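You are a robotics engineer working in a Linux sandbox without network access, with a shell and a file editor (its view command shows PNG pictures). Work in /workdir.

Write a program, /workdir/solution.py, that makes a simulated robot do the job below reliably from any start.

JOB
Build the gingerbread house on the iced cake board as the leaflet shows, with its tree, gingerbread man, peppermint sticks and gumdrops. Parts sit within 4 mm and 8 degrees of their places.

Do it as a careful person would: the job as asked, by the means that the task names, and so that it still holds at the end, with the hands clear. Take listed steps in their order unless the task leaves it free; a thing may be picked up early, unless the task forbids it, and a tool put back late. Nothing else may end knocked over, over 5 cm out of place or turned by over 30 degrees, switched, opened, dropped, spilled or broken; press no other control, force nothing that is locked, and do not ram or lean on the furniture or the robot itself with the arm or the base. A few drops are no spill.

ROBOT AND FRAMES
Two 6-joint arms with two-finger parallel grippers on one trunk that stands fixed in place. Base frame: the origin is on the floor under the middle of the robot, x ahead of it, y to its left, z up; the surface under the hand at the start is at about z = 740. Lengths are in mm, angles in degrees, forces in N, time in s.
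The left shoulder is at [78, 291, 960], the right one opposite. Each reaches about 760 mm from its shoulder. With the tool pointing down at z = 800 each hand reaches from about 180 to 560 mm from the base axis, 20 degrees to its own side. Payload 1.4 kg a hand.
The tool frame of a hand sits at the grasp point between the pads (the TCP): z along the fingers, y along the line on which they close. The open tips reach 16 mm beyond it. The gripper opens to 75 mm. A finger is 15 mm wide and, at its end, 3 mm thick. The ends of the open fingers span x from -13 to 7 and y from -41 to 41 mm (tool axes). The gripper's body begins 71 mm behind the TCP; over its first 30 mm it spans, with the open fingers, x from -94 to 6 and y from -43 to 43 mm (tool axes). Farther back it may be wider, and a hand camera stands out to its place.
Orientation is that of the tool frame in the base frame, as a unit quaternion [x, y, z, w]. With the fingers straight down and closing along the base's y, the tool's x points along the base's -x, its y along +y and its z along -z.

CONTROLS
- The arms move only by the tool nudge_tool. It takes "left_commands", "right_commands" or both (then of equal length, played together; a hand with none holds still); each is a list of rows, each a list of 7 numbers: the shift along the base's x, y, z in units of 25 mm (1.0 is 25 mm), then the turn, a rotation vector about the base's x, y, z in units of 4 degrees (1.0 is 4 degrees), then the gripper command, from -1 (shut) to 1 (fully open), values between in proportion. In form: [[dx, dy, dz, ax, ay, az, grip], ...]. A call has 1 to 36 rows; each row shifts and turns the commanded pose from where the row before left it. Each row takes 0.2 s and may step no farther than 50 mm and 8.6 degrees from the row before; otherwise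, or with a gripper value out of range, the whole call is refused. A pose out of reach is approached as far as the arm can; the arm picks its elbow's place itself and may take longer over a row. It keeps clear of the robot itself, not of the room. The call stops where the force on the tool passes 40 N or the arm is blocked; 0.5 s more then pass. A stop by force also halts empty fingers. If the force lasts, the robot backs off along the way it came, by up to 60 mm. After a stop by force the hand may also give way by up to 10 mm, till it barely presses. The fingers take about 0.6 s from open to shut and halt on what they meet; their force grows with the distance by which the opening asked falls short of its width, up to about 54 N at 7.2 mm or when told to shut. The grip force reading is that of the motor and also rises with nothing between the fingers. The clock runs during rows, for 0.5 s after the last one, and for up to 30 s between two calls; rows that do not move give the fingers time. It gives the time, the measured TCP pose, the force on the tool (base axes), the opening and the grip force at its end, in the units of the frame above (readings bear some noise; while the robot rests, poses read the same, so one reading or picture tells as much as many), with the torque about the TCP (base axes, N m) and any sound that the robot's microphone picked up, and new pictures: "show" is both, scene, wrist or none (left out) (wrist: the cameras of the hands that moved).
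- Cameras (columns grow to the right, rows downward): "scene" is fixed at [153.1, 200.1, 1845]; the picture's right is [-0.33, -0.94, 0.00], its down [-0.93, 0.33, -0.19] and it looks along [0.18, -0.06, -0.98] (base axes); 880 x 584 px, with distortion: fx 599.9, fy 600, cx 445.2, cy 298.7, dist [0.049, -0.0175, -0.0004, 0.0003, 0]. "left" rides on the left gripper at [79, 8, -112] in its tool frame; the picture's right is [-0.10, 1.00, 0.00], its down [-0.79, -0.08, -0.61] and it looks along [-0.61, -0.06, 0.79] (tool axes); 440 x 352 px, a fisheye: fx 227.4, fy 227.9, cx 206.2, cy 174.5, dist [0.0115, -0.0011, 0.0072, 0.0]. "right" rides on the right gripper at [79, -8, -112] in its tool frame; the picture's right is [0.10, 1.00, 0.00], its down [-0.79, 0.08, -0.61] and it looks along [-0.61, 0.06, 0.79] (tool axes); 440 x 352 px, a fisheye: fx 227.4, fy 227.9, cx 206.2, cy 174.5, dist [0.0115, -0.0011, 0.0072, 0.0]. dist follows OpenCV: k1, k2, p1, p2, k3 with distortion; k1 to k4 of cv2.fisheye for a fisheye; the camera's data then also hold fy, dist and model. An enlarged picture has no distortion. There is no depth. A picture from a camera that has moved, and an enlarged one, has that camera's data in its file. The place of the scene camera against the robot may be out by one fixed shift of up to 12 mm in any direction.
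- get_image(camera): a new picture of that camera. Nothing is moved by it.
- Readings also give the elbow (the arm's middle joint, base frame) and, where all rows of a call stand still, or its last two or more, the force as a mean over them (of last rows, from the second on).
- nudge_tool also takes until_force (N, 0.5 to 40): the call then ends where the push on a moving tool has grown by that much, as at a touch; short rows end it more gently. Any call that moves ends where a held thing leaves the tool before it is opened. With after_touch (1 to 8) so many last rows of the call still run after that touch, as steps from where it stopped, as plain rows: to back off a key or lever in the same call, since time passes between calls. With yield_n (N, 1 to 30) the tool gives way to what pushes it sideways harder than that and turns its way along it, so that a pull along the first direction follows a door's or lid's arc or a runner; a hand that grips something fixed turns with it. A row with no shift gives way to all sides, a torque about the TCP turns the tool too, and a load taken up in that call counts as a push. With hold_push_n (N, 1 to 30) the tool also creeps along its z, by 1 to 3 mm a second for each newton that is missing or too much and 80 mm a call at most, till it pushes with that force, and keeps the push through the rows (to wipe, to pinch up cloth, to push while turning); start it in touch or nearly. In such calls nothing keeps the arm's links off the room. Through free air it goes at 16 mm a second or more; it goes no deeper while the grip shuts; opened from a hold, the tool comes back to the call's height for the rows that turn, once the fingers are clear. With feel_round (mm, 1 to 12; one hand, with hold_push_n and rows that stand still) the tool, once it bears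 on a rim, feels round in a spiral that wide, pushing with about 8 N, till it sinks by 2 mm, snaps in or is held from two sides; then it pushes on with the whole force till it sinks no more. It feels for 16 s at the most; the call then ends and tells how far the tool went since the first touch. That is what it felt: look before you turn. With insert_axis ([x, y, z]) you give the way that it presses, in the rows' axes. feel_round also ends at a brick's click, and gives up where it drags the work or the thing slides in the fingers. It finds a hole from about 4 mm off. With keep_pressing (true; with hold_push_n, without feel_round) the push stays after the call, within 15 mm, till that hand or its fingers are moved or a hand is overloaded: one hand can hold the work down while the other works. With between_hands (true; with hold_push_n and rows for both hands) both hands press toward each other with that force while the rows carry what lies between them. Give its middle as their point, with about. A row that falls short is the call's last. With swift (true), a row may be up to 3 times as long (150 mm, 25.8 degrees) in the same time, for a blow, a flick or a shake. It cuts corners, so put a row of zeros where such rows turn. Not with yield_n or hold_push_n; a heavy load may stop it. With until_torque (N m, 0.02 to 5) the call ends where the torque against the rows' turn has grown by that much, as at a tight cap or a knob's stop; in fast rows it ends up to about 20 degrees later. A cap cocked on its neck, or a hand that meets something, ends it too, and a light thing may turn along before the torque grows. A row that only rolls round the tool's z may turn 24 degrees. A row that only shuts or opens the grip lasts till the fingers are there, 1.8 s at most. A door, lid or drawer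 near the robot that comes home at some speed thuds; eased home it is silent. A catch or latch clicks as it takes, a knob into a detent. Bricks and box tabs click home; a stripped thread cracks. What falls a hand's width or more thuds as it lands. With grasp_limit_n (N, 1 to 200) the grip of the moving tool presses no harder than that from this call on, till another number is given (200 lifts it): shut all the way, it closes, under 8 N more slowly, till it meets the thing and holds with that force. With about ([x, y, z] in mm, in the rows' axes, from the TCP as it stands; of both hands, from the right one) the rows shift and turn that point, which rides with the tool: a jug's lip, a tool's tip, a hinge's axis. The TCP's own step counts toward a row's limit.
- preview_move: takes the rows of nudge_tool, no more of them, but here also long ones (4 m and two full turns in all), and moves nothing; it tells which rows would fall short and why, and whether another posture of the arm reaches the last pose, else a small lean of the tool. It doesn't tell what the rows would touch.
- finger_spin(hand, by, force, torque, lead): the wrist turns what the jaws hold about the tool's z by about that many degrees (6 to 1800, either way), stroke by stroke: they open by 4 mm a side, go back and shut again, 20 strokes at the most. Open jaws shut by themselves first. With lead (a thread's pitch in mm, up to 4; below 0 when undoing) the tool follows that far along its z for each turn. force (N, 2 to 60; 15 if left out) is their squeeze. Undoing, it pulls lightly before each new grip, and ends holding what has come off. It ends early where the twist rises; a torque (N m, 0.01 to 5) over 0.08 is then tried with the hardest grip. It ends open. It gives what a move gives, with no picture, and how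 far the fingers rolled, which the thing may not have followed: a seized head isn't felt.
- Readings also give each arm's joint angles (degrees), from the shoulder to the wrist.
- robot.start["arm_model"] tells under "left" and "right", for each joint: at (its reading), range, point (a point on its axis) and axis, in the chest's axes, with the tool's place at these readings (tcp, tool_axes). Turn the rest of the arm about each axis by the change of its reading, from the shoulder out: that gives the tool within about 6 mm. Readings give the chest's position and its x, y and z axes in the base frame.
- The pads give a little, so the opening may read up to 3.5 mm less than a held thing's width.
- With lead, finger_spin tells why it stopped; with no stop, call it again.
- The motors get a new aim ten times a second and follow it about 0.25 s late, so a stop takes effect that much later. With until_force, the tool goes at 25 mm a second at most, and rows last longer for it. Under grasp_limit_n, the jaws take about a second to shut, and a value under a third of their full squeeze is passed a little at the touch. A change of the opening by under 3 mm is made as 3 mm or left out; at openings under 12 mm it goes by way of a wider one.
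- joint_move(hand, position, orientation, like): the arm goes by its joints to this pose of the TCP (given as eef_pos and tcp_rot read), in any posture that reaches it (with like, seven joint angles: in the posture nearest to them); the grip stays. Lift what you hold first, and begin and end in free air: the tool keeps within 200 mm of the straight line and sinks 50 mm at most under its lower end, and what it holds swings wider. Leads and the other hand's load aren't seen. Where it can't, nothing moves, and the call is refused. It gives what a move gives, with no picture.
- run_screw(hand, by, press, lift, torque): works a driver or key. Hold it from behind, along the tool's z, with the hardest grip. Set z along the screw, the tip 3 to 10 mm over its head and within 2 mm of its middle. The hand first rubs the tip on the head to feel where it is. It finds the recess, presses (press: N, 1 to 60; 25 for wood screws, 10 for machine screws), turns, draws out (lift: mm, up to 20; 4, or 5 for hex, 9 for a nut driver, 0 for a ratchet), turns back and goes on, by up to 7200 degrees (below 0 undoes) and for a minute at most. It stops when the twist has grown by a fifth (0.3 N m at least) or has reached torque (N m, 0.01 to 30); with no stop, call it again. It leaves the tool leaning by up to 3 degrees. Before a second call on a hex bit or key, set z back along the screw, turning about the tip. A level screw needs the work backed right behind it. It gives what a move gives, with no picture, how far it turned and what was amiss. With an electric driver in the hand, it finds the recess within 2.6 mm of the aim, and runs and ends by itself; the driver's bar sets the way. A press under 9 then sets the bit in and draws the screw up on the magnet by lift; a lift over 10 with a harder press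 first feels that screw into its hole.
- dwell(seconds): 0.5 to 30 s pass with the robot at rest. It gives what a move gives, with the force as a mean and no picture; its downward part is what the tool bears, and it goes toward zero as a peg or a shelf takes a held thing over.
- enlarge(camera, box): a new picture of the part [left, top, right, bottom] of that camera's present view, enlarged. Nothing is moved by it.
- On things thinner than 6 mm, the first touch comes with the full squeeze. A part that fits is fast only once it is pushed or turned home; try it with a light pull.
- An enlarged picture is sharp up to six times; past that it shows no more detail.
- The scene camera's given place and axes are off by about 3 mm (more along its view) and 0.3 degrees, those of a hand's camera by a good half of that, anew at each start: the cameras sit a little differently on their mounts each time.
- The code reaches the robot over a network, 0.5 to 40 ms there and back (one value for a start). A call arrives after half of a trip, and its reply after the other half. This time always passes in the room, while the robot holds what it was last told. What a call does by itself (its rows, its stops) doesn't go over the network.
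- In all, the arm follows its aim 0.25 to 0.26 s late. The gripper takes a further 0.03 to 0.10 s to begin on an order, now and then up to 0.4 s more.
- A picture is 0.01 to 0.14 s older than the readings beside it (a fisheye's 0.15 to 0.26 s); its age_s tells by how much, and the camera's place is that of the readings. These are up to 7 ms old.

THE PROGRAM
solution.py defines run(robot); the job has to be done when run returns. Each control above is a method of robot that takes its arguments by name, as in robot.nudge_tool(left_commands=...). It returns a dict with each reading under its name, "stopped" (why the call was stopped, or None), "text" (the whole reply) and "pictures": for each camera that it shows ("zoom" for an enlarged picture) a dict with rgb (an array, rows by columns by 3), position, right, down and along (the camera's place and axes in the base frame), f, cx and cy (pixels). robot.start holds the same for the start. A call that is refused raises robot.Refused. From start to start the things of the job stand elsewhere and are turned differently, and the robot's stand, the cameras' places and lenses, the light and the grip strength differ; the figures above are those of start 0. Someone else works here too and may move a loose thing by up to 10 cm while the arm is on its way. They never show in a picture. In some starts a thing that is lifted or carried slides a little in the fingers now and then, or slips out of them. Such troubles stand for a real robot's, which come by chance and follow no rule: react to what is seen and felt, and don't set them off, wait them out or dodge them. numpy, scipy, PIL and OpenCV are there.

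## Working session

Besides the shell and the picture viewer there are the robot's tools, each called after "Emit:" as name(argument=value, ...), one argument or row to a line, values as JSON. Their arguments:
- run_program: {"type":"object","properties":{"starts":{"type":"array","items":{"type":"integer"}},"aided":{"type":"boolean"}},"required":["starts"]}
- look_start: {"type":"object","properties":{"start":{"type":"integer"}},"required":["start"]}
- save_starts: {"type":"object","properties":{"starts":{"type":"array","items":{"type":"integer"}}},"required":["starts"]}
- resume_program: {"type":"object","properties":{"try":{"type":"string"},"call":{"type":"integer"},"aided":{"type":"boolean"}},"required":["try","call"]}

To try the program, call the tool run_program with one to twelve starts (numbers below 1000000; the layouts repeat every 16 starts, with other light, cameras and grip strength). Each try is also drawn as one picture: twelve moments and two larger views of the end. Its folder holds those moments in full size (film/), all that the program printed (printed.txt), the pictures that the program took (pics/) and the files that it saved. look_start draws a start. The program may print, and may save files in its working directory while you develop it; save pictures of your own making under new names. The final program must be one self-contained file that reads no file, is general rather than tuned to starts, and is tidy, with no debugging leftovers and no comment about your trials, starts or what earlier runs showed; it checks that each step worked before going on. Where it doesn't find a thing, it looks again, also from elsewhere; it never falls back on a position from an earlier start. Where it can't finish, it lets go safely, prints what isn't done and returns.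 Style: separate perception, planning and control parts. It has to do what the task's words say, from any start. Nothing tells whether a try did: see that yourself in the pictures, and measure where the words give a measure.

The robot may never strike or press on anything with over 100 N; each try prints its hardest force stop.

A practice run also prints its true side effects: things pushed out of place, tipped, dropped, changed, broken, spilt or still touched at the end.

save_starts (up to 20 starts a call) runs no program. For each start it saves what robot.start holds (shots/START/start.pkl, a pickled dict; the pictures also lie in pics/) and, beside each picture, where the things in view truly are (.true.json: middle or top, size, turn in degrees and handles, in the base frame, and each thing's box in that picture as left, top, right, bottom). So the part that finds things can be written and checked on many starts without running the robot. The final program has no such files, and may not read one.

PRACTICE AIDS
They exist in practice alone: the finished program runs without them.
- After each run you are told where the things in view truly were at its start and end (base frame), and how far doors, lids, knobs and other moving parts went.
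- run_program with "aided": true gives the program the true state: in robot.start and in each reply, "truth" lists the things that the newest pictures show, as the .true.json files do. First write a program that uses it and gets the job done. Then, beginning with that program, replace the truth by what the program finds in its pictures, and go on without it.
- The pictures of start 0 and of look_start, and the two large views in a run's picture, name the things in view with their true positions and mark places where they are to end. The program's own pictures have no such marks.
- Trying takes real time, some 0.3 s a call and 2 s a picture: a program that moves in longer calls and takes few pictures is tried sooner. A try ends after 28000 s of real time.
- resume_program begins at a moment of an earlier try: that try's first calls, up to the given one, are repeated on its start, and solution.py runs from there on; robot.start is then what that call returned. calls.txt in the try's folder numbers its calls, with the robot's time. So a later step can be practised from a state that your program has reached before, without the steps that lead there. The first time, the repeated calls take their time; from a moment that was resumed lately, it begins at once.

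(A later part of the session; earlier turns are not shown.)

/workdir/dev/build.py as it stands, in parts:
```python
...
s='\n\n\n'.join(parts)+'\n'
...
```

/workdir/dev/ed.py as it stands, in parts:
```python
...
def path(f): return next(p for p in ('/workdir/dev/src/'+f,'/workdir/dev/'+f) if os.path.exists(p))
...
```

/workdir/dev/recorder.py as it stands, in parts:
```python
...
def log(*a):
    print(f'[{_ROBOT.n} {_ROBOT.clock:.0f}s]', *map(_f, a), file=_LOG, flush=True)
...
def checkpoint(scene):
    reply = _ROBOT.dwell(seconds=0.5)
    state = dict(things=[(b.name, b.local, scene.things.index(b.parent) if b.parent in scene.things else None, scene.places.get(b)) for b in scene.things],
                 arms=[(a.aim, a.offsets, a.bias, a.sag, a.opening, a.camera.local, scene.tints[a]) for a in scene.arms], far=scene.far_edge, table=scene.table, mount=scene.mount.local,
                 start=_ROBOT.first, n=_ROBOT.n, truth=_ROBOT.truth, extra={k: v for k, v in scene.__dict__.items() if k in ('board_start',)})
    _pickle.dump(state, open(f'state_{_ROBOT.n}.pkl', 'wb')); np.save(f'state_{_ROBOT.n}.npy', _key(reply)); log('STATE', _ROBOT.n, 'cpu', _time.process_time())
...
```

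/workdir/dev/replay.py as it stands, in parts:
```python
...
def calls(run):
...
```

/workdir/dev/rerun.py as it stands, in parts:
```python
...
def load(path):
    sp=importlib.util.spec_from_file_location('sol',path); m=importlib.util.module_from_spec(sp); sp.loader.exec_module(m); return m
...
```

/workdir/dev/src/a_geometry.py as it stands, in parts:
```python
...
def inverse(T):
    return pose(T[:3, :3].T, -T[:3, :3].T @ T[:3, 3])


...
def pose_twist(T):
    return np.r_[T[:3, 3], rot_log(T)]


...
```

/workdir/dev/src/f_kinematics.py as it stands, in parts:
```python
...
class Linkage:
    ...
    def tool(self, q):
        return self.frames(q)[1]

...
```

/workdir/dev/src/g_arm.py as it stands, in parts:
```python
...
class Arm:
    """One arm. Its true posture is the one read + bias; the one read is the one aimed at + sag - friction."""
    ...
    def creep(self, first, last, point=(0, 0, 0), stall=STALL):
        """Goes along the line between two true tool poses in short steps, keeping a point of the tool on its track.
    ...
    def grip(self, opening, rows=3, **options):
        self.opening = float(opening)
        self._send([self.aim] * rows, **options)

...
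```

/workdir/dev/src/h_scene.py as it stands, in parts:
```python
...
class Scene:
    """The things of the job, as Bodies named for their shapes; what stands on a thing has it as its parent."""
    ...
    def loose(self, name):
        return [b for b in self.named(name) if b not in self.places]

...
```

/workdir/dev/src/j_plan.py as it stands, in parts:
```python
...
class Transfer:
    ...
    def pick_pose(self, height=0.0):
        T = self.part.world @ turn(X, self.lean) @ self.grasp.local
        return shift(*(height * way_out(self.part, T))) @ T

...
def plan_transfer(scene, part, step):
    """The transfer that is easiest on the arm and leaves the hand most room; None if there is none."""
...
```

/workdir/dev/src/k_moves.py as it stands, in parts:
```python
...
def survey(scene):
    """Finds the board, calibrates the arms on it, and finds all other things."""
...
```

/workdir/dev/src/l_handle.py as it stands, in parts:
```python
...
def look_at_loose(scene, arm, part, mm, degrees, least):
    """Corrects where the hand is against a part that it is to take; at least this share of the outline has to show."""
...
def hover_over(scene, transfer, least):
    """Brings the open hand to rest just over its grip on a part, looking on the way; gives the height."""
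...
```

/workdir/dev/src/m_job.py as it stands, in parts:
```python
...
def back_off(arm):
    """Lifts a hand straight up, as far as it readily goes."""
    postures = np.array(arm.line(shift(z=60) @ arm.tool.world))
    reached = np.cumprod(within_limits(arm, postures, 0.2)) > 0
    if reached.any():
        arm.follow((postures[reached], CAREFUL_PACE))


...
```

```bash
cd /workdir/dev; cat src/j_plan.py; cat build.py
```

```text
from i_space import *

# ======================================================================================
# Planning: which hand takes a part, and how
# ======================================================================================

DOWN = turn(Y, 180)
PAD_DEPTH = 7.0
# Where the middle of the pads may lie on a part: (x, z) in its frame, and the same mirrored.
GRIP_SPOTS = {"wall": [(0, 42), (20, 42), (0, 51)], "window gable": [(0, 84), (24, 70)], "doorway gable": [(0, 82), (24, 68)],
              "door": [], "man": [(0, 34), (0, 44)], "lower tree half": [(0, 31), (12, 43), (11, 63)],
              "upper tree half": [(14, 43), (18, 41), (13, 64)], "roof": [(0, 16)], "chimney": [(0, 39)], "stick": [(0, 48)],
              **dict.fromkeys(GUMDROPS, [(0, 13.5)])}
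# Grips from edge to edge: their height and span. The thin door breaks if it is taken by its faces.
EDGE_GRIPS = {"door": (32, 29.8), "lower tree half": (61.5, 35.2), "upper tree half": (61.5, 35.2)}
# How far over its axis a lying part is taken, so that the fingertips have room.
LYING_LIFT = {"stick": 5.0, "chimney": 0.0, **dict.fromkeys(GUMDROPS, 3.0)}
LIFT_OUT = 32.0
# By how much the fingers are opened beyond a part's width.
PICK_MARGINS, PLACE_MARGIN = (20.0, 10.0), 9.5
LEAST_CLEARANCE = 1.0
# A transfer that costs more than this is at the edge of the arm's range; one that cannot be made counts as so much.
STRAINED, IMPOSSIBLE, RELAY = 5.6, 40.0, 1.0
# The ways in which the board may be drawn into better reach: x, y and turn.
BOARD_SHIFTS = [(*(42 * turn(Z, way)[:2, 0]), yaw) for way in (180, 155, 205, 120, 240) for yaw in (0, 12, -12, 24, -24)]


class Grasp:
    """The tool's pose in a part's frame, with the width between the fingers and how awkward it is."""

    def __init__(self, x, z, yaw, tilt, width, cost=0.0):
        self.local = shift(x, 0, z) @ turn(Z, yaw) @ turn(Y, tilt) @ DOWN @ shift(z=-PAD_DEPTH)
        self.width, self.cost = width, cost + (tilt / 35) ** 2 + (x / 30) ** 2


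@lru_cache(maxsize=None)
def grasps(name, lying=False):
    tilts = range(-60, 61, 5)
    if name == "board":
        return [Grasp(HOUSE[0] + WALL_SPACING / 2, 9.5, yaw, tilt, 21) for yaw, tilt in product((90, 270), tilts)]
    spots = sorted({(side * x, z) for x, z in GRIP_SPOTS[name] for side in (1, -1)})
    if lying:
        spots = [(-LYING_LIFT[name], z) for _, z in spots]
    if name in COOKIES:
        widths = {0: COOKIE, 180: COOKIE}
    elif name == "chimney":
        widths = {0: 30, 90: 36, 180: 30, 270: 36}
    else:
        widths = dict.fromkeys(range(0, 360, 180 if lying else 15), 10 if name == "stick" else 19.5)
    # A roof that is pinched along the ridge has its slots too close together.
    costs = {yaw: 2 * np.cos(np.radians(yaw)) ** 2 * (name == "roof") for yaw in widths}
    found = [Grasp(x, z, yaw, tilt, widths[yaw], costs[yaw]) for (x, z), yaw, tilt in product(spots, widths, tilts)]
    if name in EDGE_GRIPS:
        found += [Grasp(0, EDGE_GRIPS[name][0], yaw, tilt, EDGE_GRIPS[name][1], 2.5) for yaw, tilt in product((90, 270), tilts)]
    points = surface(SHAPES[name], 4.0)[0]
    return [g for g in found if apply(inverse(g.local), points)[:, 2].min() > -54]


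def strain(arm, poses):
    """How hard tool poses are on an arm: small well inside its range, infinite outside."""
    postures = arm.linkage.posture(poses)
    low, high = arm.limits.T
    room = np.minimum(postures - low, high - postures) - LIMIT_MARGIN
    with np.errstate(invalid="ignore", over="ignore"):
        return np.where(np.all(room > 0, axis=-1), 2 * np.exp(-room / np.radians([8, 8, 12, 2, 8, 8])).sum(axis=-1), np.inf)


def raised(T, heights, direction):
    """One or many poses, moved by each of the heights; the heights run along a new first axis."""
    moved = np.array([T] * len(heights))
    moved[..., :3, 3] += np.multiply.outer(heights, np.broadcast_to(direction, T[..., :3, 3].shape))
    return moved


def way_out(part, T):
    """The direction in which the tool, at one or many poses, lifts a part; a gumdrop may stand close under the mount."""
    if part.parent:
        return part.upright
    return -T[..., :3, 2] if part.name in GUMDROPS and not part.lies else Z


class Transfer:
    """A way to move one part: the arm, the grasp, the part's lean as it is taken, and its place on the step's site."""

    def __init__(self, part, step, arm, grasp, lean, place, cost=0.0):
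        self.part, self.step, self.arm, self.grasp, self.lean, self.place, self.cost = part, step, arm, grasp, lean, place, cost
        self.margin, self.last, self.back = PICK_MARGINS[0], self, None

    def pick_pose(self, height=0.0):
        T = self.part.world @ turn(X, self.lean) @ self.grasp.local
        return shift(*(height * way_out(self.part, T))) @ T

    @property
    def way_out(self):
        return way_out(self.part, self.pick_pose())


def reachable_transfers(arms, part, step, site):
    """All transfers that the arms can reach with the step's site at that pose, the easiest first."""
    options = grasps(part.name, part.lies)
    G, own = np.array([g.local for g in options]), np.array([g.cost for g in options])
    leans = (0, -3, 3, -6, 6, -9, 9, -11, 11) if part.name in COOKIES else (0,)
    found, poses = [], [part.world @ turn(X, lean) @ G for lean in leans]
    for arm in arms:
        picks = np.array([strain(arm, raised(T, (0, LIFT_OUT), way_out(part, T))).max(axis=0) + (lean / 6) ** 2
                          for lean, T in zip(leans, poses)])
        for place in step.places:
            T = site @ place
            costs = own + picks.min(axis=0) + strain(arm, raised(T @ G, (0, step.entry + 14), T[:3, 2])).max(axis=0)
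            found += [Transfer(part, step, arm, options[i], leans[picks[:, i].argmin()], place, costs[i]) for i in np.nonzero(costs < 99)[0]]
    return sorted(found, key=lambda transfer: transfer.cost)


def hidden_share(scene, transfer):
    """How much of a part is hidden from the camera of the hand that comes for it: by the mount, or by the chimney's cap."""
    part = transfer.part
    eyes = (raised(transfer.pick_pose(), (0, 45, 100), transfer.way_out) @ transfer.arm.camera.local)[:, None, :3, 3]
    rays = np.linspace(eyes, apply(part.world, part.corners()), 30)
    aslant = np.degrees(np.arccos(unit(eyes - apply(part.world, part.corners()[-1] * Z)) @ part.upright))
    capped = np.clip((22 - aslant) / 10, 0, 1).max() * (part.name == "chimney")
    return max(np.mean(off_mount(apply(inverse(scene.mount.world), rays)).min(axis=0) < 4), 0.6 * capped)


def plan_transfer(scene, part, step):
    """The transfer that is easiest on the arm and leaves the hand most room; None if there is none."""
    spaces = {arm: Space(scene, arm, without=[part], other_postures=[]) for arm in scene.arms}

    def crowding(arm, poses, gap):
        room = spaces[arm].clearance(arm.linkage.posture(poses), gap).min()
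        return 4 * np.exp(-(room - LEAST_CLEARANCE) / 3) if room > LEAST_CLEARANCE else np.inf

    picks, best, tried, site = {}, None, 0, (step.site or scene.board).world
    for transfer in reachable_transfers(scene.arms, part, step, site):
        if best and (transfer.cost > best.cost or tried > 150):
            break
        arm, grasp, T = transfer.arm, transfer.grasp, site @ transfer.place
        if (part, arm, grasp) in scene.failed:
            continue
        if (arm, grasp) not in picks:
            way, unseen = raised(transfer.pick_pose(), (3, 18, LIFT_OUT), transfer.way_out), 8 * hidden_share(scene, transfer)
            picks[arm, grasp] = min((crowding(arm, way, grasp.width + margin) + 1.5 * i + unseen, margin)
                                    for i, margin in enumerate(PICK_MARGINS))
        cost, transfer.margin = picks[arm, grasp]
        if np.isfinite(cost):
            transfer.cost += cost + crowding(arm, raised(T @ grasp.local, (3, 15, 35), T[:3, 2]), grasp.width + PLACE_MARGIN)
            tried += 1
            if transfer.cost < (best.cost if best else np.inf):
                best = transfer
    return best


def parking(scene, part, site, place):
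    """The step of putting a part down in a rack or holder, or on the table."""
    if site in (None, scene.ground):
        return Step(part.name, place, ((5, 0),), drop=7.0, site=scene.ground)
    return Step(part.name, place, ((9, 1) if part.name in COOKIES else (12, 0),), site=site)


def table_places(scene, part):
    """Steps that put a part down at clear spots of the table, those nearest to the robot's middle first."""
    others, spots = Space(scene, scene.arms[0], without=[part]).tree, []
    radius = max(np.linalg.norm(SHAPES[part.name].triangles[..., :2], axis=-1).max() + 15, 50)
    for spot in sorted(product(range(250, 451, 20), range(-420, 421, 20)), key=np.linalg.norm):
        apart = all(np.linalg.norm(np.subtract(spot, other)) > 90 for other in spots)
        if apart and scene.on_table(spot) and others.query((*spot, TABLE_Z))[0] > radius:
            spots.append(spot)
    return [parking(scene, part, None, shift(*spot, TABLE_Z)) for spot in spots[:8]]


def free_places(scene, part):
    """Where a part can be put down, to be taken up again in another way."""
    if part.name in STANDING:
        return table_places(scene, part)[:4]
    racks = dict.fromkeys([part.parent, *scene.named("wide rack")] if part.name in COOKIES else [])
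    slots = [(rack, slot) for rack in racks for _, slot in PACKED.get(rack.name, ())]
    return [parking(scene, part, rack, slot) for rack, slot in slots
            if all(b.parent is not rack or gap_between(b.local, slot)[0] > 20 for b in scene.things)]


def ways_back(scene, transfer):
    """Transfers for a held part that does not go into its place: back to where it was, or else on to the table."""
    part, arm, grasp = transfer.part, transfer.arm, transfer.grasp
    space = Space(scene, arm, other_postures=[])

    def tool_for(way):
        return way.step.site.world @ way.place @ inverse(part.local)

    def has_room(way):
        postures = arm.linkage.posture(raised(tool_for(way), (3, 25), Z))
        return within_limits(arm, postures, 0.3).all() and space.clearance(postures, grasp.width + PLACE_MARGIN).min() > -2

    ways = [Transfer(part, stop, arm, grasp, 0, place) for stop in table_places(scene, part) for place in stop.places]
    ways.sort(key=lambda way: strain(arm, tool_for(way)))
    return list(filter(has_room, [transfer.back, *ways] if transfer.back else ways))[:4]


def low_over_table(scene, transfer):
    """Postures that hold a part just over a clear spot of the table, however it hangs in the fingers."""
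    arm, space, load = transfer.arm, Space(scene, transfer.arm, other_postures=[]), load_of(transfer.arm)
    poses = [place @ transfer.grasp.local for stop in table_places(scene, transfer.part) for place in stop.places]
    postures = (arm.linkage.posture(shift(z=TABLE_Z + 6 - apply(T, load)[:, 2].min()) @ T) for T in poses)
    return (q for q in postures if within_limits(arm, q) and space.clearance(q, arm.gap, load)[0] > 3)


def plan_part(scene, part, step):
    """The best transfer of a part to its place, or else to where it can be taken up again and then brought there."""
    best = plan_transfer(scene, part, step)
    for stop in free_places(scene, part) if not best or best.cost > STRAINED + RELAY else ():
        first = plan_transfer(scene, part, stop)
        if first:
            with scene.supposing(part, stop.site, first.place):
                first.last = plan_transfer(scene, part, step)
            first.cost = max(first.cost, first.last.cost, STRAINED - RELAY) + RELAY if first.last else np.inf
            best = first if first.cost < (best.cost if best else np.inf) else best
    return best


def plan_group(scene, steps, taken=()):
    """Transfers for as many of the steps as can be done, in the best order and with the best choice of parts."""
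    plans = [[]]
    for step in steps:
        for part in scene.loose(step.name):
            first = None if part in taken else plan_part(scene, part, step)
            if first:
                with scene.supposing(part, scene.board, first.last.place):
                    plans.append([first, *plan_group(scene, [s for s in steps if s is not step], (*taken, part))])
    return min(plans, key=lambda plan: (-len(plan), sum(transfer.cost for transfer in plan)))


def rehearse(scene, groups, most=np.inf):
    """How far the transfers of the whole job go beyond what is easy on the arms; it gives up beyond most."""
    excess = 0.0
    with ExitStack() as supposed:
        for steps in groups:
            plan = plan_group(scene, steps)
            excess += sum(max(transfer.cost - STRAINED + 1, 0) ** 2 for transfer in plan) + IMPOSSIBLE * (len(steps) - len(plan))
            if excess > most:
                break
            for transfer in plan:
                supposed.enter_context(scene.supposing(transfer.part, scene.board, transfer.last.place))
    return excess


def plan_board_shift(scene, groups):
    """A transfer that draws the board a little way to where the job is easier; None if it stands well enough."""
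    board, best, least = scene.board, None, rehearse(scene, groups) - 5
    others = np.vstack([apply(b.world, surface(b.mesh, 4.0)[0]) for b in scene.things if b is not board])
    log("rehearsed", least + 5)
    for x, y, yaw in BOARD_SHIFTS:
        place = inverse(board.world) @ shift(x, y) @ board.world @ turn(Z, yaw)
        passed = np.vstack([apply(inverse(board.world @ blend(np.eye(4), place, share)), others) for share in (0.3, 0.6, 1)])
        clear = np.all(np.any(np.abs(passed[:, :2]) > BOARD_HALF - 2, axis=1))
        transfer = plan_transfer(scene, board, Step("board", place)) if least > 0 and clear else None
        if transfer:
            with scene.supposing(board, None, board.world @ place):
                excess = rehearse(scene, groups, least)
            log("  shifted", x, y, yaw, transfer.cost, excess)
            if excess < least:
                best, least = transfer, excess - 2
    return best


def plan_rest_of_shift(scene, goal):
    """A transfer that draws the board on to a goal; None if it is nearly there, or if someone has taken it far away."""
    mm, degrees = gap_between(scene.board.world, goal)
    if (mm > 10 or degrees > 6) and mm < 50:
        return plan_transfer(scene, scene.board, Step("board", inverse(scene.board.world) @ goal))
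    return None
"""build.py [final | extra.py]: joins src/*.py into /workdir/solution.py"""
import sys,glob,re
arg=sys.argv[1] if len(sys.argv)>1 else ''
parts=[]
for f in sorted(glob.glob('/workdir/dev/src/?_*.py')):
    s=open(f).read(); s=re.sub(r'^from [a-z]_\w+ import \*\n+','',s,flags=re.M); parts.append(s.strip('\n'))
s='\n\n\n'.join(parts)+'\n'
if arg=='final':
    s=re.sub(r'^\s*log\(.*\n','',s,flags=re.M); s=re.sub(r'^.*# DEV\n','',s,flags=re.M)
else:
    if arg: s+='\n\n'+open(arg).read()
    s+=open('/workdir/dev/recorder.py').read()
open('/workdir/solution.py','w').write(s); compile(s,'solution.py','exec'); print(len(s.splitlines()),'lines')
```

```bash
cd /workdir/dev; cat replay.py recorder.py; ls /workdir/runs/050_start82 | head -20; grep -n "gripped" /workdir/runs/050_start82/log.txt | tail -4
```

```text
import sys; sys.path.insert(0,'/workdir/dev')
import pickle,cv2,glob,os,numpy as np
def calls(run):
    d=glob.glob(f'/workdir/runs/{run}')[0]; out=[]
    with open(d+'/calls.pkl','rb') as f:
        while True:
            try: out.append(pickle.load(f))
            except (EOFError,pickle.UnpicklingError): break
    files=sorted((f for f in os.listdir(d+'/pics') if f.endswith('.png') and not f.startswith('000_')),key=lambda f:int(f.split('_')[0])); i=0
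    for n,name,args,r in out:
        for k,p in (r.get('pictures') or {}).items():
            if n==0: p['file']=f'000_{k}.png'
            else: p['file']=files[i]; assert k in files[i]; i+=1
    return d,out
def full(d,c):
    n,name,args,r=c; r=dict(r)
    if r.get('pictures'): r['pictures']={k:dict(p,rgb=cv2.imread(f'{d}/pics/'+p['file'])[...,::-1].copy()) for k,p in r['pictures'].items()}
    return r
class End(BaseException): pass
class Replay:
    """gives the recorded replies in order, whatever is asked"""
    class Refused(Exception): pass
    def __init__(s,run,until=None):
        s.d,s.c=calls(run); s.start=full(s.d,s.c[0]); s.i=0; s.until=until or len(s.c)-1
    def __getattr__(s,name):
        def call(**a):
            s.i+=1
            if s.i>s.until: raise End()
            if s.c[s.i][1]!=name: print('replay diverges at',s.i,name,s.c[s.i][1]); raise End()
            return full(s.d,s.c[s.i])
        return call


# ---------------- development only ----------------
import pickle as _pickle, sys as _sys, traceback as _tb, time as _time
class _Recorder:
    def __init__(s, robot):
        s._r, s.start, s.Refused, s.n = robot, robot.start, robot.Refused, 0
        s._f = open('calls.pkl', 'wb'); s._dump('start', {}, robot.start); s.clock = 0; s.base = 0; s.truth = robot.start.get('truth')
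    def _dump(s, name, args, reply):
        light = dict(reply)
        if 'pictures' in light: light['pictures'] = {k: {a: b for a, b in p.items() if a != 'rgb'} for k, p in light['pictures'].items()}
        _pickle.dump((s.n, name, args, light), s._f); s._f.flush()
    def __getattr__(s, name):
        def call(**args):
            s.n += 1
            reply = getattr(s._r, name)(**args); s._dump(name, args, reply); s.clock = reply.get('clock', s.clock)
            if reply.get('truth'):
                t = reply['truth']; t = t['things'] if isinstance(t, dict) else t; names = {x['name'] for x in t}
                old = s.truth or []; old = old['things'] if isinstance(old, dict) else old
                s.truth = t + [x for x in old if sum(y['name'] == x['name'] for y in t) < sum(y['name'] == x['name'] for y in old) and all(np.linalg.norm(np.subtract(y['centre'], x['centre'])) > 6 or y['name'] != x['name'] or ('tree' in x['name'] and abs((y['yaw'] - x['yaw'] + 90) % 180 - 90) > 45) for y in t)]
            return reply
        return call
_LOG = None; _ROBOT = None
def _f(a):
    if isinstance(a, (float, np.floating)): return f'{a:.2f}'
    if isinstance(a, np.ndarray): return '[' + ' '.join(f'{v:.1f}' for v in a.ravel()) + ']'
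    if isinstance(a, (list, tuple)): return '(' + ','.join(_f(v) for v in a) + ')'
    return str(a)
def log(*a):
    print(f'[{_ROBOT.n} {_ROBOT.clock:.0f}s]', *map(_f, a), file=_LOG, flush=True)
def degrees_of(T):
    v = pose_twist(T); v[3:] = np.degrees(v[3:]); return v
_SCENE = None
_view_init = View.__init__
def _numbered(s, picture, camera):
    _view_init(s, picture, camera); s.n = _ROBOT.n if _ROBOT else 0
View.__init__ = _numbered
def _bodies():
    return [*_SCENE.things, _SCENE.mount, *(b for a in _SCENE.arms for b in (*a.parts, a.camera))]
def show(fit, views):
    import os
    B = _bodies(); ix = lambda b: B.index(b) if b in B else None
    with open('looks.pkl', 'ab') as f:
        _pickle.dump(dict(n=_ROBOT.n, bodies=[(b.name, b.local, ix(b.parent), _SCENE.places.get(b)) for b in B], views=[(v.n, ix(v.camera)) for v in views],
                          free=[ix(b) for b in fit.free], start=fit.start, prior=np.diag(fit.prior) ** -0.5, watched=sorted({ix(o.body) for o in fit.outlines}), truth=_ROBOT.truth,
                          tints=[_SCENE.tints.get(a) for a in _SCENE.arms]), f)
    os.makedirs('fits', exist_ok=True); ims = []
    for view in views:
        im = np.clip(view.rgb[..., ::-1] * (150 / max(np.percentile(view.rgb, 80), 30)), 0, 255).astype('u1').copy()
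        for o in fit.outlines:
            if o.view is not view: continue
            px = view.pixels(apply(inverse(view.camera.world) @ o.body.world, o.points))
            for p, mi, w in zip(px, o.misses(), o.weight):
                if np.isfinite(p).all() and np.abs(p).max() < 2000:
                    cv2.circle(im, tuple(np.round(p * 16).astype(int).tolist()), 14, (0, 255, 0) if w > 0.3 and abs(mi) < 1.8 else (0, 0, 255), -1, cv2.LINE_AA, 4)
        pad = np.zeros((440, 440, 3), 'u1'); pad[:im.shape[0], :im.shape[1]] = im[:440, :440]; ims.append(pad)
    cv2.imwrite(f'fits/{_ROBOT.n:04d}.jpg', np.hstack(ims))
def true_place(part, transfer):
    if getattr(getattr(transfer, "step", None), "site", None): return None
    t = _ROBOT.truth
    if not t: return None
    t = t['things'] if isinstance(t, dict) else t
    b = [x for x in t if 'board' in x['name']]
    if b: _ROBOT.board = b[0]
    b = _ROBOT.board; B = inverse(shift(*b['centre'][:2], 750) @ turn(Z, b['yaw'])); c = apply(transfer.place, part.corners().mean(axis=0))
    key = part.name.split()[-1] if 'tree' not in part.name else 'tree'
    t = [x for x in t if key in x['name']]
    if not t: return None
    x = min(t, key=lambda x: np.linalg.norm(apply(B, x['centre']) - c))
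    return transfer.place[:3, :3].T @ (apply(B, x['centre']) - c), int((x['yaw'] - b['yaw'] + 45) % 90 - 45), x['tilt']
def true_all(scene):
    class T: pass
    out = []
    for part, place in scene.places.items():
        T.place = place; t = true_place(part, T)
        out.append(f"\n    {part.name}: {_f(t)}")
    return ''.join(out)
def _key(r):
    return np.r_[r['left_eef_pos'], r['right_eef_pos'], r['left_joint angles'], r['right_joint angles'], r['clock'] / 10]
def checkpoint(scene):
    reply = _ROBOT.dwell(seconds=0.5)
    state = dict(things=[(b.name, b.local, scene.things.index(b.parent) if b.parent in scene.things else None, scene.places.get(b)) for b in scene.things],
                 arms=[(a.aim, a.offsets, a.bias, a.sag, a.opening, a.camera.local, scene.tints[a]) for a in scene.arms], far=scene.far_edge, table=scene.table, mount=scene.mount.local,
                 start=_ROBOT.first, n=_ROBOT.n, truth=_ROBOT.truth, extra={k: v for k, v in scene.__dict__.items() if k in ('board_start',)})
    _pickle.dump(state, open(f'state_{_ROBOT.n}.pkl', 'wb')); np.save(f'state_{_ROBOT.n}.npy', _key(reply)); log('STATE', _ROBOT.n, 'cpu', _time.process_time())
_STATE = None
def _resume(robot):
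    global _STATE
    import glob
    robot.first = robot.start
    if robot.start['clock'] < 1: return
    d, f = min((np.linalg.norm(np.load(f) - _key(robot.start)), f) for f in sorted(glob.glob('/workdir/runs/*/state_*.npy'), reverse=True))
    _STATE = _pickle.load(open(f[:-3] + 'pkl', 'rb')); robot.first = _STATE['start']; robot.n = _STATE['n']; robot.truth = _STATE['truth']
    robot.now, robot.start = robot.start, robot.first
    log('resumed', f, d)
def resumed(scene):
    global _SCENE
    state, _SCENE = _STATE, scene
    if not state: return None
    scene.things = [Body(n, T, SHAPES[n]) for n, T, p, _ in state['things']]; scene.board = scene.things[0]; scene.unseen = []; scene.far_edge = state['far']
    scene.table, scene.mount.local = state['table'], state['mount']; scene.__dict__.update(state['extra'])
    for b, (n, T, p, place) in zip(scene.things, state['things']):
        b.parent = None if p is None else scene.things[p]
        if place is not None: scene.places[b] = place
    for a, s in zip(scene.arms, state['arms']):
        a.aim, a.offsets, a.bias, a.sag, a.opening, a.camera.local, scene.tints[a] = s; a._note(_ROBOT.now); a.wanted = a.read
    return scene
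_survey, _leaflet, _build = survey, leaflet, build
def survey(scene):
    if not resumed(scene): _survey(scene)
def leaflet():
    if not _SCENE: return _leaflet()
    return [[s for s in g if not any(b.name == s.name and any(np.allclose(place, p) for p in s.places) for b, place in _SCENE.places.items())] for g in _leaflet()]
def build(scene, steps):
    checkpoint(scene); return _build(scene, steps)
_run = run
def run(robot):
    global _LOG, _ROBOT
    np.set_printoptions(suppress=True, precision=2, linewidth=200)
    _ROBOT = _Recorder(robot); _LOG = open('log.txt', 'w')
    _resume(_ROBOT)
    try: _run(_ROBOT)
    except Exception:
        _tb.print_exc(file=_LOG); _LOG.flush(); print("CRASH", _tb.format_exc().splitlines()[-1])
calls.pkl
calls.txt
film
film.png
fits
log.txt
looks.pkl
pics
printed.txt
solution.py
state_1032.npy
state_1032.pkl
state_1090.npy
state_1090.pkl
state_138.npy
state_138.pkl
state_198.npy
state_198.pkl
state_263.npy
state_263.pkl
809:[934 1240s]   gripped 18.40 4.90
856:[986 1306s]   gripped 18.50 6.00
907:[1044 1391s]   gripped 6.00 40.90
958:[1102 1456s]   gripped 6.00 39.70
```

```bash
cd /workdir/dev; cat > /tmp/a.py <<'E'
from replay import *
d,C=calls('050_start82')
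for n in (1043,1044,1045):
    _,name,args,r=C[n]
    print(n,name,{k:(v if not k.endswith('commands') else [len(v),v[-1]]) for k,v in args.items()})
    print(r.get('text'))
for n in range(1044,1060):
    r=C[n][3]
    if r.get('truth'):
        t=r['truth']; t=t['things'] if isinstance(t,dict) else t
        print(n,[x for x in t if 'stick' in x['name']]); break
E
./py /tmp/a.py; tail -20 /workdir/runs/050_start82/printed.txt; grep -n STATE /workdir/runs/050_start82/log.txt
```

```text
1043 enlarge {'camera': 'right', 'box': [122, 49, 266, 205]}
2.46 times; it has an f, cx and cy of its own
1044 nudge_tool {'right_commands': [3, [0.0, 0.0, 0.0, 0.0, 0.0, 0.0, -1.0]], 'grasp_limit_n': 10}
clock: 1391.2
left_eef_pos: [210.4, 373.7, 1074.3]
left_tcp_rot: [-0.236, 0.956, 0.037, 0.168]
left_wrist_force: [0.3, 0.9, 0.3]
left_mean force: [-0.01, 0.22, 0.26]
left_ft_torque: [-0.01, 0.01, -0.02]
left_finger_gap: 15.7
left_finger_force: 0.0
left_joint angles: [-26.5, -26.0, 0.0, 101.9, 84.3, 89.9, 1.2]
left_elbow: [-26.0, 256.9, 1197.1]
right_eef_pos: [582.6, -237.6, 804.0]
right_tcp_rot: [0.016, 0.969, -0.018, 0.246]
right_wrist_force: [-2.8, -0.4, 0.0]
right_mean force: [-1.72, -0.39, 0.52]
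right_ft_torque: [0.03, -0.07, 0.01]
right_finger_gap: 6.0
right_finger_force: 40.9
right_joint angles: [8.1, 49.0, 0.0, 77.2, 25.8, 96.4, 8.5]
right_elbow: [277.1, -269.1, 1133.1]
right joints allow a turn about the tool's z of: [110.0, -130.0]
chest position: [-0.1, -0.0, 960.1]
chest axes: [[1.0, 0.0, 0.0], [0.0, 1.0, 0.0], [0.0, 0.0, 1.0]]
1045 nudge_tool {'right_commands': [2, [0.05303509793395733, 0.013801866809761804, 0.20226919080909284, -0.0018015358137208604, -0.05145388398328681, 0.0007466489136361378, -1.0]], 'yield_n': 30}
clock: 1392.2
left_eef_pos: [210.4, 373.7, 1074.3]
left_tcp_rot: [-0.236, 0.956, 0.037, 0.168]
left_wrist_force: [-0.2, 0.5, -1.0]
left_ft_torque: [-0.06, 0.0, -0.02]
left_finger_gap: 15.7
left_finger_force: 0.0
left_joint angles: [-26.5, -26.0, 0.0, 101.9, 84.3, 89.9, 1.2]
left_elbow: [-26.0, 256.9, 1197.1]
right_eef_pos: [584.8, -237.4, 809.5]
right_tcp_rot: [0.018, 0.969, -0.018, 0.248]
right_wrist_force: [0.1, -0.3, -2.4]
right_ft_torque: [0.03, 0.02, -0.01]
right_finger_gap: 6.0
right_finger_force: 40.1
right_joint angles: [8.1, 48.9, 0.0, 76.3, 26.8, 96.4, 8.6]
right_elbow: [276.9, -269.2, 1134.0]
right joints allow a turn about the tool's z of: [110.0, -130.0]
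chest position: [-0.1, -0.0, 960.1]
chest axes: [[1.0, 0.0, 0.0], [0.0, 1.0, 0.0], [0.0, 0.0, 1.0]]
1044 [{'name': 'peppermint stick', 'centre': [605.0, -210.0, 775.0], 'size': [10.0, 10.0, 62.0], 'yaw': -120.0, 'tilt': 0, 'foot_top_z': [744.0, 806.0]}, {'name': 'peppermint stick', 'centre': [586.0, -244.0, 778.0], 'size': [10.0, 10.0, 62.0], 'yaw': -123.0, 'tilt': 1, 'foot_top_z': [747.0, 809.0]}]
The house is built.
37:[79 174s] STATE 79 cpu 50.46
88:[138 250s] STATE 138 cpu 60.02
141:[198 315s] STATE 198 cpu 67.86
197:[263 389s] STATE 263 cpu 78.39
279:[350 486s] STATE 350 cpu 98.33
355:[431 584s] STATE 431 cpu 121.52
420:[503 680s] STATE 503 cpu 146.68
477:[569 766s] STATE 569 cpu 163.06
533:[635 851s] STATE 635 cpu 175.89
586:[693 937s] STATE 693 cpu 200.36
638:[751 1032s] STATE 751 cpu 231.80
735:[853 1141s] STATE 853 cpu 248.73
796:[922 1222s] STATE 922 cpu 257.85
842:[974 1284s] STATE 974 cpu 266.25
894:[1032 1363s] STATE 1032 cpu 279.04
945:[1090 1439s] STATE 1090 cpu 297.79
```

```bash
cd /workdir/dev; cat > /tmp/a.py <<'E'
from replay import *
import glob,os
rows=[]
for run in sorted(glob.glob('/workdir/runs/0[345]*')):
    if not os.path.exists(run+'/calls.pkl'): continue
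    try:
        C=[]
        with open(run+'/calls.pkl','rb') as f:
            while True:
                try: C.append(pickle.load(f))
                except Exception: break
    except Exception: continue
    last=None
    for n,name,args,r in C:
        if 'clock' not in r: continue
        if name=='nudge_tool' and last is not None:
            for h in ('left','right'):
                c=args.get(h+'_commands')
                if c and c[-1][6]<-0.99 and 'grasp_limit_n' in args and last[h+'_finger_gap']>r[h+'_finger_gap']+2:
                    rows.append((os.path.basename(run),h[0],args['grasp_limit_n'],last[h+'_finger_gap'],r[h+'_finger_gap'],r[h+'_finger_force'],round(r['clock']-last['clock'],1)))
        last=r
import pickle; pickle.dump(rows,open('/tmp/grips.pkl','wb'))
S=[x for x in rows if abs(x[4]+x[5]/11-9.7)<1.2]
print(len(rows),len(S))
for x in sorted(S,key=lambda x:(x[2],x[3])): print(*x, sep=' ', end=' | ')
E
./py /tmp/a.py | sed 's/_start/s/g'
```

```text
948 84
038s49 r 5 28.4 7.3 23.8 2.5 | 037s41 r 5 28.6 7.2 22.4 2.8 | 038s53 r 5 28.7 5.8 41.8 2.5 | 038s51 r 5 28.8 7.8 21.8 2.7 | 038s54 r 5 28.8 7.8 22.5 2.8 | 038s55 r 5 28.8 7.7 21.8 2.7 | 038s59 r 5 28.8 7.6 23.4 2.7 | 038s58 l 5 28.9 8.0 25.0 2.7 | 038s60 r 5 29.1 8.3 21.1 2.8 | 038s63 r 5 29.1 8.4 22.3 2.8 | 038s52 r 5 29.4 6.2 35.7 2.8 | 038s58 r 5 29.6 8.7 8.3 2.9 | 038s59 r 5 29.6 6.0 40.9 2.7 | 038s51 r 5 29.7 6.3 35.4 2.8 | 038s54 r 5 29.9 6.2 37.2 2.7 | 038s52 r 5 30.1 8.1 22.9 2.7 | 037s41 r 5 30.2 6.2 37.7 2.7 | 038s60 r 5 30.2 7.0 28.1 3.2 | 038s63 r 5 30.4 6.6 35.2 2.8 | 039s55 r 8 14.1 8.0 19.0 1.1 | 039s55 r 8 20.3 8.1 17.8 1.5 | 039s55 r 8 29.5 8.3 16.5 2.1 | 039s55 r 10 14.4 8.4 9.2 1.2 | 045s55 r 10 19.7 5.6 35.7 1.9 | 039s55 r 10 20.2 8.4 10.0 1.4 | 045s55 r 10 27.6 8.8 8.7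 2.3 | 045s55 r 10 28.4 8.3 17.4 2.4 | 048s69 r 10 28.5 5.5 42.2 2.6 | 048s70 r 10 28.5 8.5 17.9 2.6 | 050s83 r 10 28.5 8.4 17.0 2.4 | 050s89 r 10 28.5 7.4 22.7 2.7 | 050s91 r 10 28.5 7.5 24.5 2.6 | 050s93 r 10 28.5 8.0 25.7 2.7 | 047s53 r 10 28.6 7.5 24.6 2.6 | 048s65 r 10 28.6 7.6 24.3 2.8 | 048s75 r 10 28.6 7.6 24.5 2.7 | 048s78 r 10 28.6 6.0 36.6 2.7 | 047s49 r 10 28.7 7.3 22.1 2.8 | 050s80 r 10 28.7 6.4 39.2 2.5 | 050s92 r 10 28.7 8.0 21.7 2.6 | 047s52 r 10 28.8 8.1 21.9 2.9 | 050s82 r 10 28.9 6.0 40.9 2.7 | 048s72 r 10 29.0 5.9 36.9 2.5 | 048s79 r 10 29.0 8.3 22.5 2.7 | 050s87 r 10 29.0 6.2 35.5 2.5 | 048s68 r 10 29.1 8.7 13.1 2.6 | 050s90 l 10 29.2 8.9 12.7 2.6 | 045s55 r 10 29.3 8.5 10.4 2.3 | 047s58 l 10 29.3 8.0 22.8 2.7 | 048s76 r 10 29.4 9.1 6.3 2.7 | 048s76 r 10 29.4 6.5 34.4 2.8 | 050s84 r 10 29.4 8.9 11.0 2.5 | 048s70 r 10 29.5 9.0 9.2 2.5 | 048s75 r 10 29.5 9.0 9.8 2.7 | 048s76 r 10 29.6 6.8 33.2 2.7 | 048s78 r 10 29.6 9.1 8.6 2.5 | 050s92 r 10 29.7 7.7 27.6 2.7 | 048s76 r 10 29.9 6.5 37.2 2.7 | 050s84 r 10 29.9 9.0 6.3 2.6 | 039s55 r 10 30.0 8.3 11.8 2.1 | 047s58 r 10 30.0 8.4 12.4 2.7 | 050s82 r 10 30.0 6.0 39.7 2.7 | 050s86 r 10 30.0 7.8 24.1 2.7 | 050s90 r 10 30.0 9.2 8.0 2.6 | 050s93 r 10 30.0 9.1 7.0 2.5 | 047s52 r 10 30.1 9.0 6.0 2.4 | 050s80 r 10 30.2 7.6 25.2 2.7 | 047s51 r 10 30.3 8.7 11.6 2.7 | 048s69 r 10 30.3 8.5 13.0 2.7 | 050s89 r 10 30.3 7.4 25.7 2.6 | 047s49 r 10 30.4 8.6 12.9 2.7 | 047s53 r 10 30.4 8.7 10.4 2.7 | 048s65 r 10 30.4 7.0 24.2 2.8 | 048s72 r 10 30.4 7.7 23.7 2.7 | 048s76 r 10 30.4 8.8 7.8 2.9 | 048s76 r 10 30.4 6.8 22.5 3.0 | 048s79 r 10 30.4 8.9 10.7 2.7 | 050s83 r 10 30.4 8.7 9.6 2.7 | 050s91 r 10 30.5 7.8 25.9 2.6 | 047s51 r 10 30.6 8.1 19.7 2.7 | 048s68 r 10 30.6 8.1 24.9 2.7 | 050s87 r 10 30.6 7.6 22.7 2.7 | 039s55 r 14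 20.3 6.4 30.0 1.9 | 039s55 r 14 30.4 7.3 23.8 2.1 | 
```

```bash
cd /workdir/runs; grep "narrowed" 050_start87/log.txt | awk '{print $4,$5}' | sort | uniq -c; for r in 048_* 050_*; do echo -n "$r: "; grep -A40 "PLAN door" $r/log.txt | grep -E "narrowed|down|lifted" | head -7 | awk '{if($3=="narrowed") printf "n%s>%s ", $4,$5; else printf "%s %s/%s ", $3,$(NF-1),$NF}'; echo; done
```

```text
     21 28.50 28.50
     21 28.80 28.50
     21 29.10 29.70
     21 29.40 29.70
     21 29.70 29.70
048_start64: n29.10>28.80 down 29.80/5.30 lifted 29.50/4.80 down 25.80/0.00 lifted 3.50/15.60 
048_start65: n29.10>28.80 down 29.80/6.70 lifted 29.60/5.60 down 26.40/0.10 lifted 4.20/12.10 
048_start68: n29.10>28.80 down 30.00/5.20 lifted 29.70/5.20 down 25.80/0.10 lifted 3.60/15.70 
048_start69: n29.10>28.90 down 30.00/7.40 lifted 30.00/5.60 down 25.50/0.10 lifted 4.10/13.10 
048_start70: n29.10>28.80 down 30.00/6.30 lifted 29.80/5.70 down 25.50/0.00 lifted 4.00/16.90 
048_start72: n29.10>29.00 down 30.10/6.10 lifted 29.70/4.20 down 26.20/0.10 lifted 3.80/15.00 
048_start75: n29.10>29.00 down 30.00/4.80 lifted 29.70/4.00 down 26.50/0.10 lifted 4.80/12.70 
048_start76: n29.10>28.90 down 29.90/5.20 lifted 29.90/4.60 down 26.50/0.10 lifted 4.70/15.40 
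048_start78: n29.10>29.10 down 29.90/5.40 lifted 29.90/3.60 down 25.70/0.00 lifted 4.40/13.80 
048_start79: n29.10>29.20 down 30.00/4.50 lifted 29.90/4.10 down 26.30/0.00 lifted 4.10/14.70 
050_start80: n29.10>29.50 down 30.10/2.70 lifted 30.00/1.60 down 26.50/0.00 lifted 4.20/11.20 
050_start82: n29.10>29.50 down 30.00/2.70 lifted 29.90/1.90 down 26.50/0.00 lifted 4.60/12.00 
050_start83: n29.10>28.50 n28.80>28.50 n29.40>29.40 down 30.10/2.00 lifted 29.80/1.30 down 26.40/0.00 lifted 4.70/10.30 
050_start84: n29.10>29.20 down 30.00/4.40 lifted 29.80/3.10 down 26.20/0.00 lifted 3.90/10.00 
050_start86: n29.10>29.40 down 29.80/3.10 lifted 29.80/3.30 down 25.60/0.00 lifted 4.20/9.60 
050_start87: n29.10>29.70 n28.80>28.50 n29.40>29.70 n28.50>28.50 n29.70>29.70 n29.10>29.70 n28.80>28.50 
050_start89: n29.10>29.20 down 30.00/5.20 lifted 30.00/4.40 down 25.90/0.10 lifted 3.70/11.00 
050_start90: n29.10>28.90 down 30.00/5.60 lifted 29.60/4.00 down 26.30/0.10 lifted 4.40/12.50 
050_start91: n29.10>29.50 down 30.00/3.40 lifted 29.80/2.70 down 25.80/0.00 lifted 4.00/10.10 
050_start92: n29.10>29.40 down 29.70/2.80 lifted 29.70/1.90 down 25.90/0.00 lifted 4.50/8.80 
050_start93: n29.10>29.30 down 30.00/2.90 lifted 30.00/2.30 down 26.20/0.00 lifted 4.60/12.10 
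050_start94: n29.10>29.00 down 30.00/4.90 lifted 30.00/3.70 down 26.40/0.00 lifted 4.60/12.30 
```

```bash
cd /workdir/dev; cat > /tmp/exp.py <<'E'
def _onto(scene, part):
    step = [s for g in _leaflet_() for s in g if s.name == "stick"][0]
    transfer = plan_transfer(scene, part, step)
    arm = transfer.arm
    height = hover_over(scene, transfer, 0.4)
    arm.creep(transfer.pick_pose(height), transfer.pick_pose())
    look_at_loose(scene, arm, part, 1, 1, 0.3)
    log("  down", pose_twist(inverse(transfer.pick_pose()) @ arm.tool.world)[:3])
    return arm
_leaflet_ = leaflet
def run(robot):
    scene = Scene([Arm(robot, h) for h in ("left", "right")]); survey(scene)
    checkpoint(scene)
    rng = np.random.default_rng(int(robot.start["left_eef_pos"][0] * 10))
    sticks = scene.loose("stick")
    arm = _onto(scene, sticks[0])
    def trial(tag, start, ask, limit, rows):
        arm.grip(start, 1); g0, t0 = arm.gap, robot.clock
        arm.grip(ask, rows, grasp_limit_n=limit)
        log("G", tag, start, g0, ask, limit, rows, arm.gap, arm.squeeze, robot.clock - t0)
    for i in range(110):
        start = float(rng.uniform(12.6, 21))
        if i % 3 < 2: trial("A", start, 0, int(rng.choice([3, 6, 8, 9, 10, 12])), int(rng.choice([1, 1, 3])))
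        else: trial("B", start, float(rng.choice([9.0, 8.4, 7.5, 6.5])), int(rng.choice([200, 10, 20])), 1)
    arm.grip(25, 1); back_off(arm)
    arm = _onto(scene, sticks[1])
    for i in range(24):
        trial("C", 14.0 + i % 3, 0, 10, 1)
    arm.grip(25, 1); back_off(arm)
E
./py build.py /tmp/exp.py; grep -n "def loose" -A6 src/h_scene.py
```

```text
2878 lines
188:    def loose(self, name):
189-        return [b for b in self.named(name) if b not in self.places]
190-
191-    @contextmanager
192-    def supposing(self, thing, parent, local):
193-        before = thing.parent, thing.local
194-        thing.parent, thing.local = parent, local
```

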